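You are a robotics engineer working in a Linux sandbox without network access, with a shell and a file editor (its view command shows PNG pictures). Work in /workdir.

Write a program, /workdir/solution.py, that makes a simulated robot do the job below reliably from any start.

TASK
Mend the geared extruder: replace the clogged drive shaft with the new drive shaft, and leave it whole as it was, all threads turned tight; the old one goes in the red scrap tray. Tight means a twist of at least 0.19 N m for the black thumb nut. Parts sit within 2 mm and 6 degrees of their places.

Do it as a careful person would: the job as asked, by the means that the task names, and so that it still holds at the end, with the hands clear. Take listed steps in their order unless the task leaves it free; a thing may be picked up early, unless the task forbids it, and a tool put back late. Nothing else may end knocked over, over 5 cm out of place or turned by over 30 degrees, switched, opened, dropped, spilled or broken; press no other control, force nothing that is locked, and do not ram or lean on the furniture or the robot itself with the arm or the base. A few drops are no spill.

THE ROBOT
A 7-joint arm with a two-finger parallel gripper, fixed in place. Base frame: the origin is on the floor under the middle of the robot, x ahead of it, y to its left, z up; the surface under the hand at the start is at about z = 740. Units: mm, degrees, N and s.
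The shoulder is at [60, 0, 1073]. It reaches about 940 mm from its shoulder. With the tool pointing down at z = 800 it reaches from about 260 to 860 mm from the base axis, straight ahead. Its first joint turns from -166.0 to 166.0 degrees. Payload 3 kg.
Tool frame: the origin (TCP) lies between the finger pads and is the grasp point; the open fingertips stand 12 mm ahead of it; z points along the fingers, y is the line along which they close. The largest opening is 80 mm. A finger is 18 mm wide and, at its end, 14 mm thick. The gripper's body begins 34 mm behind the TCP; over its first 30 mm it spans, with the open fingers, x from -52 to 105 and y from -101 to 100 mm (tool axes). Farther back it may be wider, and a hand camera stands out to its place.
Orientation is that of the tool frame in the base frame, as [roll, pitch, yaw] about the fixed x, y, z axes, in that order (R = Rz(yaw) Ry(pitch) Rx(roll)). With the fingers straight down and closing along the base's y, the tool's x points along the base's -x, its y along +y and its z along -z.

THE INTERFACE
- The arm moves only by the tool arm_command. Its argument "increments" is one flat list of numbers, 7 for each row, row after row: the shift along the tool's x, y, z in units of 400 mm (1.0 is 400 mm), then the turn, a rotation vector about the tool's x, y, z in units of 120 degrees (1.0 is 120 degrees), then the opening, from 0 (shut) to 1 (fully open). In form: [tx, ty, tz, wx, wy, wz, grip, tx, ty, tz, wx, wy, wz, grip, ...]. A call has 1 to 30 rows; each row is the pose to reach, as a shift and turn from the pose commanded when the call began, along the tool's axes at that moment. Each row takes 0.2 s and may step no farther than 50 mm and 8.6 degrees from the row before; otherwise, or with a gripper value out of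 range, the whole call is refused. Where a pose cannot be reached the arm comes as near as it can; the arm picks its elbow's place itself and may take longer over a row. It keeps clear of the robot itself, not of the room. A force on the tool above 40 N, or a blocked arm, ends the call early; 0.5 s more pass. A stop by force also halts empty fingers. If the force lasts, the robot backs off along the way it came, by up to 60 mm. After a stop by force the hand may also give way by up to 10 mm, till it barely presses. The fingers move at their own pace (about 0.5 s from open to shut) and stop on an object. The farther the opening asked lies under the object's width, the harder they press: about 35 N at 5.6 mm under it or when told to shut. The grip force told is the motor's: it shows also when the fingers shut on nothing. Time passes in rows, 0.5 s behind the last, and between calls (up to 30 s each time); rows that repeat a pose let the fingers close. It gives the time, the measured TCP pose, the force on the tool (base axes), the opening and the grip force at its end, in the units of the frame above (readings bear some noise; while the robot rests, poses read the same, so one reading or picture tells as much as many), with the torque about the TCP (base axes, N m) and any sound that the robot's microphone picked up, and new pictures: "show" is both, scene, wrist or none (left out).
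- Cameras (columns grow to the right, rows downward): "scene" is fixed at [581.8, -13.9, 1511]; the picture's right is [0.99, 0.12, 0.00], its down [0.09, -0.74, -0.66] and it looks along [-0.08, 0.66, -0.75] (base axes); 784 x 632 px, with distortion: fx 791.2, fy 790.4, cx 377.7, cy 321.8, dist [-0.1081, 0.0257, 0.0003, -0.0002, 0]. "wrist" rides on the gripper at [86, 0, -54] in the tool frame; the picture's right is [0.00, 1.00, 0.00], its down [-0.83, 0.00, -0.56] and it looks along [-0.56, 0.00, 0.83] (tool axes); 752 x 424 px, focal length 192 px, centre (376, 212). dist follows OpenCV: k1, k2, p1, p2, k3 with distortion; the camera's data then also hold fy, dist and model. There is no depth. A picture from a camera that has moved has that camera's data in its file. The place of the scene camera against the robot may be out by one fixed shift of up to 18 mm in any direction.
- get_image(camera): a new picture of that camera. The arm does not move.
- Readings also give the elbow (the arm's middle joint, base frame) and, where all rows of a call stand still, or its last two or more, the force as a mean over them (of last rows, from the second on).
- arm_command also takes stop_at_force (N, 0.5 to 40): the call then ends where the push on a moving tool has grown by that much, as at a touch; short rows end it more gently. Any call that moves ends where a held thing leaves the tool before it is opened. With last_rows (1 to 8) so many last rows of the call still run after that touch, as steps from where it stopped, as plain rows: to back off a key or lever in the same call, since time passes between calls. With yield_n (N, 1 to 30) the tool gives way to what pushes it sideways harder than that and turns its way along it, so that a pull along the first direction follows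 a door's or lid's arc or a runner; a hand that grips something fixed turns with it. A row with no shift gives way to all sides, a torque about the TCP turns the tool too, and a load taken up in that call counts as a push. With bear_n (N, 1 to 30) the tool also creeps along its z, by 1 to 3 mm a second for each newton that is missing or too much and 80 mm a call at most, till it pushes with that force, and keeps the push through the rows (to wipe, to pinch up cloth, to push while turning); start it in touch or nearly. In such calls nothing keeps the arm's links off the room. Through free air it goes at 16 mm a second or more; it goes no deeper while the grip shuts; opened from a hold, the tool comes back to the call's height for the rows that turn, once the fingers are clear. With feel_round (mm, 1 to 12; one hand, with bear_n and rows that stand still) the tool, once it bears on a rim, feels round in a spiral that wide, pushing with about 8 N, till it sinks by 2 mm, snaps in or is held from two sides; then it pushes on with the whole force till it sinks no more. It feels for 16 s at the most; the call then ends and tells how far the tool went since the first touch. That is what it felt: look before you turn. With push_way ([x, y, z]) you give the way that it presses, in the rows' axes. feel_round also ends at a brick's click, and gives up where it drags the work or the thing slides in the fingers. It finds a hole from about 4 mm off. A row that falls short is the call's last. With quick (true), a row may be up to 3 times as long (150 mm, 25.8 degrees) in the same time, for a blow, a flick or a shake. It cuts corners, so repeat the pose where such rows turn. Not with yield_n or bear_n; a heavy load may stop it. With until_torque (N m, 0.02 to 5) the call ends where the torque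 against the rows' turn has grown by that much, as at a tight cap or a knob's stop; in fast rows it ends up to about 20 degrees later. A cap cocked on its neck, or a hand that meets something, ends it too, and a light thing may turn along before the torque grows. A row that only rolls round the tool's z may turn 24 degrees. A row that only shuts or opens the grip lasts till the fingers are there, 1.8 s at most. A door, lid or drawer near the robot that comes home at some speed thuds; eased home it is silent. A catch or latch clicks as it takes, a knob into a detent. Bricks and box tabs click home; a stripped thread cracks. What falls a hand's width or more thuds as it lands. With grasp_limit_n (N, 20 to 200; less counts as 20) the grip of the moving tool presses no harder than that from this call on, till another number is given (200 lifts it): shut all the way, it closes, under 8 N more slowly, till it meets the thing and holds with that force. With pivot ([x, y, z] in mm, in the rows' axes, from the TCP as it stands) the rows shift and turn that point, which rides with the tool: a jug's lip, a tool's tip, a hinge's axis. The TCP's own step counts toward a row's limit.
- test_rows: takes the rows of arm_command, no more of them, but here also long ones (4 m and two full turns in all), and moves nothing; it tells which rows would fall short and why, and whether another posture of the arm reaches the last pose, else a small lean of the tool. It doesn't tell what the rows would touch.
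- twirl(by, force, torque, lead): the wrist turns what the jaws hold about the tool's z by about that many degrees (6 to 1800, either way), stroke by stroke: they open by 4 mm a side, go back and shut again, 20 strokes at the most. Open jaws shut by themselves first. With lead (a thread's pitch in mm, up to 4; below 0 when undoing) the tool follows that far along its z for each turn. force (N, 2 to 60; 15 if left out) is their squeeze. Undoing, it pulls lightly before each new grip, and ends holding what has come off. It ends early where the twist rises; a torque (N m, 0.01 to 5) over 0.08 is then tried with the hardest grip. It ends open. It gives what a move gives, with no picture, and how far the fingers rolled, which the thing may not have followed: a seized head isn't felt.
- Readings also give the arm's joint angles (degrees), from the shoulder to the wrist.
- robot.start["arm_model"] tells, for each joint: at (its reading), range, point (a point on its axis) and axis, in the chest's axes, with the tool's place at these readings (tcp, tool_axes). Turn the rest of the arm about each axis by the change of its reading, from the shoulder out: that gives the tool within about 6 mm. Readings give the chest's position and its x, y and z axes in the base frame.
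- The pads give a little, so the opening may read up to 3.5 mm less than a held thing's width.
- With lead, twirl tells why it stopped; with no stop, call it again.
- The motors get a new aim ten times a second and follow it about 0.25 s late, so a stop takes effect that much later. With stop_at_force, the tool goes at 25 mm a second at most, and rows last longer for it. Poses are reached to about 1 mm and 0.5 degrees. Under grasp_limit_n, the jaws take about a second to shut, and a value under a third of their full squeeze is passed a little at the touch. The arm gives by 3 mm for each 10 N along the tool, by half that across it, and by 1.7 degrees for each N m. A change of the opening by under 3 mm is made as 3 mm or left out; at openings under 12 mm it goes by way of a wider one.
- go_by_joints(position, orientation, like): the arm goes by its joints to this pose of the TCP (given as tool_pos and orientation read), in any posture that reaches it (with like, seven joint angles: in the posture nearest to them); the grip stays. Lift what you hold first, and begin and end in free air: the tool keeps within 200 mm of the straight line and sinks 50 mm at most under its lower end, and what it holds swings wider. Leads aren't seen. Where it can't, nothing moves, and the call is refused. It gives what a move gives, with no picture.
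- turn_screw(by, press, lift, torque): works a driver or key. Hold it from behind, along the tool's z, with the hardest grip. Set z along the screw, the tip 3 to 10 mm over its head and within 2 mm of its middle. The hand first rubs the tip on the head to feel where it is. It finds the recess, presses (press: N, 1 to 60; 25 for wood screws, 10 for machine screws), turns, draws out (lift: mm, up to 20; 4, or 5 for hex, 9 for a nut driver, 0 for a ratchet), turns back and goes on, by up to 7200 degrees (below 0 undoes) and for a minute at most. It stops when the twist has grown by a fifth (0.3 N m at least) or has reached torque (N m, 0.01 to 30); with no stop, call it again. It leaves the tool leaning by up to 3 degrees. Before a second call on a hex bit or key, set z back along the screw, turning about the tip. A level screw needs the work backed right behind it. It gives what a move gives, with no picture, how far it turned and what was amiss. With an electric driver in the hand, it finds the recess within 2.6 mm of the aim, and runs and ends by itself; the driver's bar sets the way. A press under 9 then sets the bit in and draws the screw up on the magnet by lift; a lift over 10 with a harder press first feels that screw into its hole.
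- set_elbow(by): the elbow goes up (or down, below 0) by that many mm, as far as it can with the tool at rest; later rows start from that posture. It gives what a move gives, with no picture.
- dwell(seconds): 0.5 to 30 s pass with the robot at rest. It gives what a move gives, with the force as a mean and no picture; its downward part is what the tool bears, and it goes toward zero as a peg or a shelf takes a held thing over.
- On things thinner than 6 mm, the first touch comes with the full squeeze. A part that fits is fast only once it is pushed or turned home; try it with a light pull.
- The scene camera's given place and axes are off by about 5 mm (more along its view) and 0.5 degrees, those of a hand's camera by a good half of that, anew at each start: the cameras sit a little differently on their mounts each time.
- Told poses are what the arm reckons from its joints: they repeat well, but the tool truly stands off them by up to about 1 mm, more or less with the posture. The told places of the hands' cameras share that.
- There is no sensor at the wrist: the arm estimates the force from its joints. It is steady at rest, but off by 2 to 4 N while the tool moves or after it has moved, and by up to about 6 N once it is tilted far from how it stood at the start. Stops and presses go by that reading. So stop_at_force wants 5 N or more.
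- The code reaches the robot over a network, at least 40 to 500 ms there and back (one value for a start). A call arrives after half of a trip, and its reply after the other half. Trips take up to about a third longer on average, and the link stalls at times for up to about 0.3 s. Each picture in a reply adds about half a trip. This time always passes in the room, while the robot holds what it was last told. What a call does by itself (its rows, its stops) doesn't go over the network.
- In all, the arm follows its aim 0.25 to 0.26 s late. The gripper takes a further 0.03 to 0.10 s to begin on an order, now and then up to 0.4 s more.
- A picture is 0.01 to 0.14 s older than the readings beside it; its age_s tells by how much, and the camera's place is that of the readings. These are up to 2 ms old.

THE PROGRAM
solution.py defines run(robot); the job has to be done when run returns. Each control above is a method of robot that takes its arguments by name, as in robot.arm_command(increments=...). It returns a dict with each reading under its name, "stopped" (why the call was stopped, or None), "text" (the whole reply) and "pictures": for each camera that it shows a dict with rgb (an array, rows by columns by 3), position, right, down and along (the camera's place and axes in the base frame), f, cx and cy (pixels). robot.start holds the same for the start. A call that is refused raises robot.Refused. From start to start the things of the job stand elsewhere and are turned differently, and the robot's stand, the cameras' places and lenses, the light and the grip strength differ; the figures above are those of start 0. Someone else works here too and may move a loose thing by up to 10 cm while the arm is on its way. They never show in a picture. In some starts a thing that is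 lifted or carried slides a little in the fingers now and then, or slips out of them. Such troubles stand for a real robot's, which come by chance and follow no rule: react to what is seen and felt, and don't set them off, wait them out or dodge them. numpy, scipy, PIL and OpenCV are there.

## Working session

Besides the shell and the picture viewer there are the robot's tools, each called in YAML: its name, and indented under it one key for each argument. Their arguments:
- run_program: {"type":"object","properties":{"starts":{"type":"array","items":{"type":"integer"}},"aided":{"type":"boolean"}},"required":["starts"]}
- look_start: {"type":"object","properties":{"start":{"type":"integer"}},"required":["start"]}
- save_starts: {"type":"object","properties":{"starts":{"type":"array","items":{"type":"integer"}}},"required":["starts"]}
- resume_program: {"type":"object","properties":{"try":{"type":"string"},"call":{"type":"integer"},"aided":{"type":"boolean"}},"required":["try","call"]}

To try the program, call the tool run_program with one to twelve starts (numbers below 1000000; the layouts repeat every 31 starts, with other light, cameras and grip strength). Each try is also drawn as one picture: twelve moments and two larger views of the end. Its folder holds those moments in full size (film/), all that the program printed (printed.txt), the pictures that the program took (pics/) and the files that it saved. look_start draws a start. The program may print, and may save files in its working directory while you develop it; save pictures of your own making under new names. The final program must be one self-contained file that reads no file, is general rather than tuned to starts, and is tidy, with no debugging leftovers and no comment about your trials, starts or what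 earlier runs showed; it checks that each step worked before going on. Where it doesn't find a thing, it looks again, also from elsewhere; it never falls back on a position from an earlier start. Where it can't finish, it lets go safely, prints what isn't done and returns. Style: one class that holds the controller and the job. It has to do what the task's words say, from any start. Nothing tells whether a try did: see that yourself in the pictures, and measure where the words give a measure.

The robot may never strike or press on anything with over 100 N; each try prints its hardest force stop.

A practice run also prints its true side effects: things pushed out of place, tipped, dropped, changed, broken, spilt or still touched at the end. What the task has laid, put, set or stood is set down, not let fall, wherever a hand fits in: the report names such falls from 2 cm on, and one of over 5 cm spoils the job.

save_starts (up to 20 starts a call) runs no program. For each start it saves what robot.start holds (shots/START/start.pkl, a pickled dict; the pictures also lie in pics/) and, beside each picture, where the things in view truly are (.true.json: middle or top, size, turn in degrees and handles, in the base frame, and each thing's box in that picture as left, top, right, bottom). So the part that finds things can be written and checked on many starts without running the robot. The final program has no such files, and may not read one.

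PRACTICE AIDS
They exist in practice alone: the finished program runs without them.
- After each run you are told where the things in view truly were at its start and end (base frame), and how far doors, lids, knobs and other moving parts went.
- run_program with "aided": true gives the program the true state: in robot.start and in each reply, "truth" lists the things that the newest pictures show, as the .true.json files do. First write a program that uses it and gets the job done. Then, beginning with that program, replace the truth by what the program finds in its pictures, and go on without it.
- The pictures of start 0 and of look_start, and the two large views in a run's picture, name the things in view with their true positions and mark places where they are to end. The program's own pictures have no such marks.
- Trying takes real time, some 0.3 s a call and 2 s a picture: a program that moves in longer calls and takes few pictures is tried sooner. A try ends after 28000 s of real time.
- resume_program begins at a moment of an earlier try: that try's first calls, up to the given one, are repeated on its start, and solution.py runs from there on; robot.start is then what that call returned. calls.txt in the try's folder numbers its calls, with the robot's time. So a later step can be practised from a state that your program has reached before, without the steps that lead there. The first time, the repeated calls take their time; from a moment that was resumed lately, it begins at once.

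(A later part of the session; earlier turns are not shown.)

```bash
cd /workdir; sed -n 900,1400p solution.py
```

```text
        return (part.pose is not None and lean(part.pose) < 10
                and norm((self.frame @ part.seat - part.pose)[:2, 3]) < 4)

    def is_askew(self, part):
        """Whether a part was last seen other than upright on the table or on its seat."""
        if part.pose is None:
            return False
        raised = part.pose[2, 3] > self.frame[2, 3] + 3
        return lean(part.pose) > 3 or (raised and not self.on_seat(part))

    def cells(self, views, radius, step, heights):
        """Places on and over the bench, this near to where the hand stood for some pictures."""
        xs, ys = np.arange(*BENCH[:2], step), np.arange(*BENCH[2:], step)
        cells = apply(self.frame, grid(xs, ys, heights))
        return cells[norm(cells[:, :2] - views[-1].tool[:2, 3], axis=1) < radius]

    def plausible(self, thing, poses, count):
        """The first so many distinct poses at which a thing isn't sunk in anything."""
        skin, others, kept = thing.form.skin, self.surroundings(thing).solids, []
        core, axis = (skin + skin.mean(0)) / 2, [(0, 0, 0), (0, 0, 40)]
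        for pose in poses:
            if len(kept) == count:
                break
            repeats = any(norm(apply(pose - other, axis)) <= 9 for other in kept)
            if ((thing.period > 30 or not repeats)
                    and lowest(thing.form, pose) > self.frame[2, 3] - 7
                    and np.quantile(gaps(apply(pose, core), others), 0.2) > 0):
                kept.append(pose)
        return kept

    def spot(self, thing, views):
        """The score and pose of the best match of a thing at rest on the table or on its seat."""
        turns = [turn(z=yaw) for yaw in range(0, thing.period or 1, 6)]
        poses = turns + [turn(z=yaw) @ rest for rest in thing.rests for yaw in range(0, 360, 8)]
        others = self.surroundings(thing).solids
        found = self.search(thing.form, poses, self.cells(views, 300, 2.5, [0]), views, others, 1.5)
        found = self.plausible(thing, found, 8)
        for height in thing.perches:
            poses = [self.frame @ shift(z=height) @ thing.seat @ pose for pose in turns]
            poses = self.search(thing.form, poses, np.zeros((1, 3)), views, others, 1.5) + poses
            found += self.plausible(thing, poses, 2)
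        return self.best_fit(thing, found, views)

    def spot_fallen(self, part, views):
        """The score and pose of the best match of a part that lies anyhow and at any height."""
        coloured = part.form.spots[part.form.spots[:, 7] > 0]
        radius, step = (150, 4) if len(coloured) else (80, 5)
        cells, poses = self.cells(views, radius, step, np.arange(0, 90, step)), part.falls
        if len(coloured):
            # Whatever the part's attitude, one of its colours shows near the middle of its spots.
            cloud = join(*[spots(channel, grid(*[(-4, 4)] * 3)) for channel in set(coloured[:, 6])])
            cells = cells[self.tinted(cloud, shift(), cells, views, 0.2)]
            poses = [pose @ shift(*-coloured[:, :3].mean(0)) for pose in poses]
        found = self.search(part.form, poses, cells, views, self.surroundings(part).solids, 2)
        return self.best_fit(part, self.plausible(part, found, 12), views)

    def survey(self, x, y):
        """Three pictures of a place on the bench, each from another side."""
        views = []
        for yaw in (70, -70, 0):
            stands = product(range(-90, 181, 30), (130, 160), (0, -20, 20), (0, -15))
            goal, _ = self.choose([
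                (abs(back) / 3 + abs(more), self.upright(x, y - back, z, yaw + more) @ turn(y=tilt),
                 self.jaws) for back, z, more, tilt in stands])
            self.travel(goal)
            views.append(self.look())
        return views

    def seek(self, thing):
        """Look for a thing from above: where it last was, then all round the extruder."""
        places = [(0, -100), (0, 110), (-170, -80), (170, -80), (-170, 90), (170, 90), (0, -240)]
        if thing.pose is not None:
            places.insert(0, (inv(self.frame) @ thing.pose)[:2, 3])
        if not self.held:
            self.jaws = 60
        for place in places:
            views = self.survey(*place)
            score, pose = self.spot(thing, views)
            if score < 0.8:
                other_score, other_pose = self.spot_fallen(thing, views)
                if other_score > score + 0.05:
                    score, pose = other_score, other_pose
            if score > 0.62:
                break
        else:
            raise RuntimeError(f"the {thing.name} isn't to be seen")
        if thing.period and thing.pose is not None:
            turned = bearing((inv(pose) @ thing.pose)[:2, 0])
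            pose = pose @ turn(z=thing.period * round(turned / thing.period))
        thing.pose, thing.lost = pose, False
        for other in self.neighbours(thing, 15):
            self.confirm(other, *views)

    def neighbours(self, thing, distance):
        """The parts that lie off their seats within this distance of a thing, the nearest first."""
        body = placed(thing.form, thing.pose)
        apart = [(gap(placed(part.form, part.pose), body), part) for part in self.stack
                 if part not in (thing, self.held) and not part.lost and not self.on_seat(part)]
        return [part for space, part in sorted(apart, key=FIRST) if space < distance]

    def check_grip(self):
        """See how the held part sits in the fingers: it may have slid or turned between them."""
        part, view = self.held, self.look()
        offsets = grid(range(-4, 5), [0], range(-8, 21)) @ self.tool[:3, :3].T
        turned = [self.tool @ turn(y=pitch) @ inv(self.grip) @ turn(z=yaw)
                  for pitch in range(-24, 25, 4)
                  for yaw in (range(0, 30, 6) if part.form is NUT else [0])]
        guesses = [part.pose] + self.search(part.form, turned, offsets, [view], [], 1)[:4]
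        slack = (0.5, 0.2, 2, 0.3, 2, 3 if 0 < part.period < 180 else 0)
        fits = [self.fit(part.form, pose, [view], [], slack, self.tool) for pose in guesses]
        score, pose = max(fits, key=lambda item: item[0] + 0.04 * (item is fits[0])
                          - 0.03 * abs((inv(self.tool) @ item[1] @ self.grip)[0, 3]))
        moved = norm(apply(pose, part.form.skin) - apply(part.pose, part.form.skin), axis=1).max()
        if score > 0.25 and (part.period or moved > 2):
            part.pose, self.grip = pose, inv(pose) @ self.tool

    # ------------------------------------------------------------ handling a part

    def approach(self, thing, goal):
        """Hover over a tool pose that is planned from a thing's place, and see that it is there.

        Gives the pose, corrected by what is seen.
        """
        before = thing.pose
        self.travel(shift(z=HOVER) @ goal)
        if not self.confirm(thing, self.look()):
            raise InterruptedError(f"the {thing.name} isn't where it was last seen")
        moved = (thing.pose - before)[:3, 3]
        goal = shift(*moved) @ goal if thing.period < 180 else thing.pose @ inv(before) @ goal
        self.move(shift(z=HOVER) @ goal)
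        return goal

    def reach_for(self, part):
        """Bring the open fingers round a part. Gives how they will hold it."""
        options, level = [], part.pose
        if lean(level) > 3 and part is not self.cover:
            level = level @ turn(z=bearing(level[2, :2]))
        for cost, hold, width in part.holds:
            tool = level @ hold
            cost += sum(30 * (tool[:3, 1] @ line) ** 8 for line in self.failed_grips)
            options.append((cost, tool, width + SPARE_OPENING))
        try:
            goal, self.jaws = self.choose(options, part)
        except InterruptedError:
            if not self.on_seat(part):
                self.make_room(part)
            raise
        self.width = self.jaws - SPARE_OPENING
        goal = self.approach(part, goal)
        if self.lower(goal) > 3:
            self.give_up_grip(f"the fingers met something over the {part.name}")
        x, _, z = (inv(goal) @ self.tool)[:3, 3]
        return inv(part.pose) @ goal @ shift(x, 0, z)

    def make_room(self, part):
        """For a part that can't be gripped: have its neighbour set aside, or else put
        the fingertips on it and draw it away from the extruder.
        """
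        self.crowding = self.neighbours(part, 30)[:1]
        skin = apply(inv(self.frame) @ part.pose, part.form.skin)
        middle = skin.mean(0)[:2]
        away = middle - np.clip(middle, (-84, -44), (84, 69))
        if self.crowding or not away.any():
            return
        goal, self.jaws = self.choose([(0, self.upright(*middle, skin[:, 2].max() + 12, yaw), 0)
                                       for yaw in range(0, 360, 15)], part)
        self.lower(shift(z=-10) @ self.approach(part, goal))
        if self.stopped:
            self.follow(shift(z=-3) @ self.aim, 3)
            self.lower(shift(*self.frame[:3, :2] @ away * 45 / norm(away)) @ self.aim, force=20)
        self.rise(HOVER)

    def give_up_grip(self, why):
        """Back away from a part. The next grip will come from another side."""
        self.failed_grips.append(self.tool[:3, 1])
        self.release()
        raise InterruptedError(why)

    def pick(self, part):
        """Grip a part, unless it is held already. A nut on its stud is unscrewed first."""
        if self.held:
            return
        grip = self.reach_for(part)
        off = (inv(self.frame) @ part.pose - part.seat)[:3, 3]
        if norm(off) < 1.5:
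            part.seat[:3, 3] += off
        if part.form is NUT and self.on_seat(part):
            self.unscrew(part)
        self.set_jaws(0)
        if not -5.5 < self.opening - self.width < 2.5:
            self.give_up_grip(f"the fingers didn't close on the {part.name}")
        if self.is_askew(part):
            # The part may be wedged, or the fingers may have caught a piece of the extruder.
            self.follow(shift(z=10) @ self.aim, 3, stop_at_force=20)
            if self.stopped:
                self.give_up_grip(f"the {part.name} doesn't come with a light pull")
        self.held, self.grip, self.failed_grips = part, grip, []
        part.pose, part.home = self.tool @ inv(grip), False

    def unscrew(self, nut):
        for _ in range(6):
            self.order("twirl", by=-1800, force=30, lead=-1)
            if "come off" in self.stopped or "hold nothing" in self.stopped:
                return
        raise RuntimeError(f"the {nut.name} doesn't come off")

    def put_down(self, goal):
        """From over a tool pose, lower the held part until it stands, and let go of it."""
        part, pose = self.held, goal @ inv(self.grip)
        self.check_grip()
        self.move(shift(z=HOVER) @ pose @ self.grip)
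        self.rise(15 - HOVER)
        if self.lower(shift(z=-6) @ pose @ self.grip) > 22:
            self.rise(HOVER)
            raise InterruptedError(f"the {part.name} met something on its way down")
        self.release()
        part.pose, part.lost = pose, lean(pose) > 3

    def holds_ends(self):
        """Whether the fingers close along the held part's axis."""
        return abs(self.grip[2, 1]) > 0.5

    def stances(self, part):
        """How the held part can be set down: a cost and its pose over the table.

        Where the hand can't lean enough to stand it upright, a shaft is laid flat and anything
        else is tipped as far as it goes. A few mm of fall keep the hand off the table.
        """
        tilt = 90 if self.holds_ends() else bearing([-self.grip[2, 2], self.grip[2, 0]])
        tilts = np.clip(tilt, -26, (66, 55)) if part.period else [tilt - np.copysign(90, tilt)]
        square, back = turn(z=bearing(self.grip[:2, 1]) - 90) @ DOWN, turn(*-rotvec(self.grip))
        tipped = [(300 + 100 * i, square @ turn(y=tilt) @ back, 8) for i, tilt in enumerate(tilts)]
        mine = hand(round(self.width + SPARE_OPENING), 2)
        for cost, pose, fall in [(0, shift(), 3), *tipped]:
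            under = lowest(part.form, pose)
            lift = np.clip(under - lowest(mine, pose @ self.grip) + 0.1, 0, fall)
            yield cost, shift(z=lift - under) @ pose

    def park(self, part):
        """Set a part on a clear spot in front of the extruder.

        One that isn't upright then lies across the arm, so that it can be gripped either way round.
        """
        room, self.crowding = 50 if part in self.crowding else 28, []
        self.pick(part)
        heading = bearing((inv(self.frame) @ part.pose)[:2, 0])
        places, options = grid(range(-180, 181, 20), range(-240, -89, 15)), []
        for (cost, pose), place, yaw in product(self.stances(part), places, range(0, 360, 30)):
            tool = self.frame @ shift(*place) @ turn(z=heading + yaw) @ pose @ self.grip
            along = 2 * abs(wrap(self.roll(tool) - 90, 180)) if cost else 0
            cost += along + norm(place[:2] - part.berth) / 3
            options.append((cost, tool, self.width + SPARE_OPENING))
        goal, _ = self.choose(options, room=room)
        self.travel(shift(z=HOVER) @ goal)
        self.put_down(goal)
        if part.lost:
            raise InterruptedError(f"the {part.name} couldn't be stood upright yet")

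    def ways_into_tray(self):
        """Tool poses that bring the held shaft onto the tray's floor, the flatter the better."""
        square = turn(z=90 - bearing(self.grip[:2, 0 if self.holds_ends() else 1]))
        slants, ways, options = (90, 75, 60, 45, 35, 0), (70, 90, 110, 250, 270, 290), []
        for slant, way, spin in product(slants, ways, (0, 180)):
            pose = turn(z=way) @ shift(x=-32 * bool(slant)) @ turn(y=slant) @ turn(z=spin) @ square
            tool = self.tray.pose @ shift(z=4 - lowest(OLD_SHAFT, pose)) @ pose @ self.grip
            if lean(tool @ DOWN) < 47:
                cost = 90 - slant + abs(wrap(way - 90, 180)) / 4
                options.append((cost, tool, self.width + SPARE_OPENING))
        return options

    def is_scrapped(self):
        """Whether the old shaft was last seen in the tray. At worst its rod may lean on the rim."""
        if self.tray.lost or self.old.lost or self.old is self.held:
            return False
        length = 66 if self.old.mishaps < 5 else 38
        ends = apply(inv(self.tray.pose) @ self.old.pose, [(0, 0, 10), (0, 0, length)])
        return (np.abs(ends[:, :2]) < (38, 57)).all() and ends[0, 2] < 22

    def scrap(self, shaft):
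        """Lay the shaft in the tray, and see where it has come to rest."""
        self.pick(shaft)
        self.put_down(self.approach(self.tray, self.choose(self.ways_into_tray())[0]))
        self.seek(shaft)
        if not self.is_scrapped():
            raise InterruptedError(f"the {shaft.name} doesn't lie wholly in the tray")

    def present(self, part, height):
        """Bring a part over its seat, the way round it was. Gives its pose at this height."""
        self.pick(part)
        seat = self.frame @ shift(z=height) @ part.seat
        goal, _ = self.choose([
            (abs(wrap(yaw)) * (part.period > 90), seat @ turn(z=yaw) @ self.grip,
             self.width + SPARE_OPENING) for yaw in range(0, 360, part.period or 15)])
        self.travel(shift(z=self.clear_height([goal], self.surroundings())) @ goal)
        return goal @ inv(self.grip)

    def slide_on(self, pose, depth, sure):
        """From this depth above a pose, lower the held part. True if it came as near as is sure."""
        self.move(shift(z=depth) @ pose @ self.grip)
        return self.lower(shift(z=-4) @ pose @ self.grip) - 4 < sure

    def insert(self, part, height, depth, sure):
        """Put a part on or into its seat. Where it catches, lift it a little and try it nearby."""
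        pose = self.present(part, height)
        nudges = [(0, 0, 0), (0, 0, 0.7), (0, 0, -0.7)]
        nudges += [(x, y, 0) for x, y in (*circle(1.2, corners=6), *circle(2.6, corners=10))]
        for x, y, yaw in nudges:
            self.check_grip()
            nudged = shift(x, y) @ pose @ turn(z=yaw)
            self.move(shift(z=part.pose[2, 3] - pose[2, 3]) @ nudged @ self.grip)
            if self.slide_on(nudged, depth + 5, sure):
                return
            self.rise(4)
            depth = part.pose[2, 3] - pose[2, 3] - 5
        raise InterruptedError(f"the {part.name} doesn't go to its seat")

    def check_seat(self, part, view, height=0):
        """See that a part sits at this height over its seat."""
        seat = self.frame @ shift(z=height) @ part.seat
        part.pose = seat @ turn(z=bearing((inv(seat) @ part.pose)[:2, 0]))
        return self.confirm(part, view) and norm((part.pose - seat)[:2, 3]) < 2.5

    def leave_seated(self, part, height=0):
        """Let go of the held part and see that it sits where it should. Gives the picture."""
        self.release()
        view = self.look()
        if not self.check_seat(part, view, height):
            raise InterruptedError(f"the {part.name} doesn't sit right")
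        part.home = not height
        return view

    def fit_shaft(self, shaft):
        self.insert(shaft, 0, 10, 4.5)
        self.leave_seated(shaft)

    def fit_cover(self, cover):
        """Put the cover over the shaft and the studs, and see that the shaft stands out of it."""
        self.insert(cover, 0, 39, 4)
        view = self.leave_seated(cover)
        rod = spots(GREEN, grid([0], [0], (82, 83, 84, 85)))
        self.new.home = not self.tinted(rod, self.frame, np.zeros((1, 3)), [view]).any()

    def fit_nut(self, nut):
        self.insert(nut, 6, 5, 2.5)
        self.leave_seated(nut, 6)

    def fit_gear(self, gear):
        """Find the turn at which the gear takes the shaft's hexagon, rock it so that the shaft
        stands in the middle of its play, and mesh it with the pinion.
        """
        pose = self.present(gear, 0)
        yaws = (0, 8.6, 17.1, 25.7, -25.7, -17.1, -8.6)
        for (x, y), yaw in product(((0, 0), (0, 0), *circle(1.3, corners=5)), yaws):
            if not yaw:
                self.check_grip()
            if self.slide_on(shift(x, y, 19) @ pose @ turn(z=yaw), 14, 3):
                break
            self.rise(pose[2, 3] + 34 - gear.pose[2, 3])
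        else:
            raise RuntimeError("the big gear doesn't go onto the shaft")
        pose = shift(x, y) @ pose
        for yaw in (HEX_PLAY, -HEX_PLAY):
            self.move(shift(z=15) @ pose @ turn(z=yaw) @ self.grip)
        if not any(self.slide_on(pose @ turn(z=yaw), 14, 4) for yaw in (0, 2.3, -2.3, 4.6, -4.6)):
            raise RuntimeError("the big gear doesn't mesh")
        self.leave_seated(gear)
        self.turn_back(gear, pose)

    def turn_back(self, gear, pose):
        """A gear runs freely and can spin as it is let go of. Turn it back to this pose."""
        for _ in range(3):
            if abs(bearing((inv(pose) @ gear.pose)[:2, 0])) < 4:
                return
            self.pick(gear)
            self.move(pose @ self.grip)
            self.leave_seated(gear)

    def wrench(self, nut):
        """One slow stroke with the hardest grip. Gives how far the nut is seen to have followed."""
        self.reach_for(nut)
        before = nut.pose
        poses = [self.aim @ turn(z=1.5 * row) for row in range(30)]
        self.jaws = 0
        self.order("arm_command", poses[-1], increments=self.rows(poses),
                   until_torque=2 * TIGHT_TWIST)
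        self.release()
        if not self.check_seat(nut, self.look()):
            raise InterruptedError(f"the {nut.name} hasn't come down onto the cover")
        return abs(wrap(bearing((inv(before) @ nut.pose)[:2, 0]), nut.period))

    def tighten(self, nut):
        """Run a nut down its stud, then wrench it until the hardest grip turns it no more."""
        self.reach_for(nut)
        halfway = shift(z=(self.frame @ nut.seat - nut.pose)[2, 3] + 3.5) @ self.aim
        for _ in range(8):
            self.order("twirl", by=720, force=30, lead=1, torque=TIGHT_TWIST)
            if "torque asked for" in self.stopped:
                break
            # The hand drifts while it twirls, and its fingertips mustn't come onto the cover.
            self.move(halfway)
        self.rise(HOVER)
        if not self.check_seat(nut, self.look()):
            raise InterruptedError(f"the {nut.name} hasn't come down onto the cover")
        nut.home = any(self.wrench(nut) < 7 and stroke > 0 for stroke in range(5))

    # ------------------------------------------------------------ the job

    def steps(self):
        """What is still to be done, with how and to which thing, by where things were last seen."""
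        missing = list(dropwhile(lambda part: part.home, self.stack))
        astray = self.crowding + [part for part in missing
                                  if part is self.held or self.is_askew(part)]
        steps = [("set aside", self.park, part) for part in astray]
        steps += [("take off", self.park, part) for part in missing[:0:-1]
                  if self.on_seat(part) and part not in astray]
        if not self.is_scrapped():
            steps.append(("scrap", self.scrap, self.old))
        fits = [self.fit_shaft, self.fit_cover, self.fit_nut, self.fit_nut, self.fit_gear]
        for part in missing:
            started = part in self.nuts and part is missing[0] and self.on_seat(part)
            if not started:
                steps.append(("fit", fits[self.stack.index(part)], part))
            if part in self.nuts:
                steps.append(("tighten", self.tighten, part))
        steps.sort(key=lambda step: step[2] is not self.held)
        return [("find", self.seek, thing) for thing in self.things if thing.lost] + steps

    def attempt(self, step, thing):
        """Do a step. After a mishap its thing has to be looked for, unless it is still held."""
        try:
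            step(thing)
        except InterruptedError as mishap:
            print(f"Mishap: {mishap}.")
            thing.lost = thing is not self.held
            thing.mishaps += 1
            if thing.mishaps > 7:
                raise RuntimeError(f"too many mishaps with the {thing.name}") from mishap

    def withdraw(self):
        """Set down what is still held and take the hand away."""
        if self.held:
            with suppress(InterruptedError, RuntimeError):
                self.park(self.held)
        with suppress(InterruptedError):
            if self.held:
                self.lower(shift(z=-150) @ self.tool)
                self.release()
        with suppress(InterruptedError):
            self.rise_clear()

    def run(self):
        undone = "all of the job"
        try:
            self.take_stock()
            for _ in range(70):
                steps = self.steps()
                if not steps:
                    print("The extruder is mended.")
                    break
                undone = "; ".join(f"{what} the {part.name}" for what, _, part in steps)
                self.attempt(*steps[0][1:])
            else:
                raise RuntimeError("the steps get no further")
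        except (InterruptedError, RuntimeError, self.robot.Refused) as trouble:
            print(f"Giving up: {trouble}. Not done: {undone}.")
        self.withdraw()


def run(robot):
    ExtruderMender(robot).run()
```

```bash
cd /workdir; ls runs | sed 's/.*_start//' | sort -n | uniq | tr '\n' ' '; ls runs | tail -3
```

```text
0 1 3 7 11 12 13 14 16 18 19 20 23 26 27 30 33 34 35 36 37 38 39 40 41 42 43 44 49 54 61 62 63 64 65 66 67 68 69 70 71 72 73 74 75 76 77 78 79 80 81 82 83 84 85 86 87 88 89 90 91 92 1000 1001 1002 1003 1004 1005 1006 1007 1009 1012 1015 1018 1021 1024 1027 1030 1033 1100 1102 1104 1106 1108 1110 1118 1121 1124 1125 1128 1129 2000 2003 2006 2009 2012 2015 2016 2017 2018 2019 2020 2021 2022 2023 2024 2025 2026 2027 2028 2029 2030 2033 075_start1125
075_start1128
075_start1129
```

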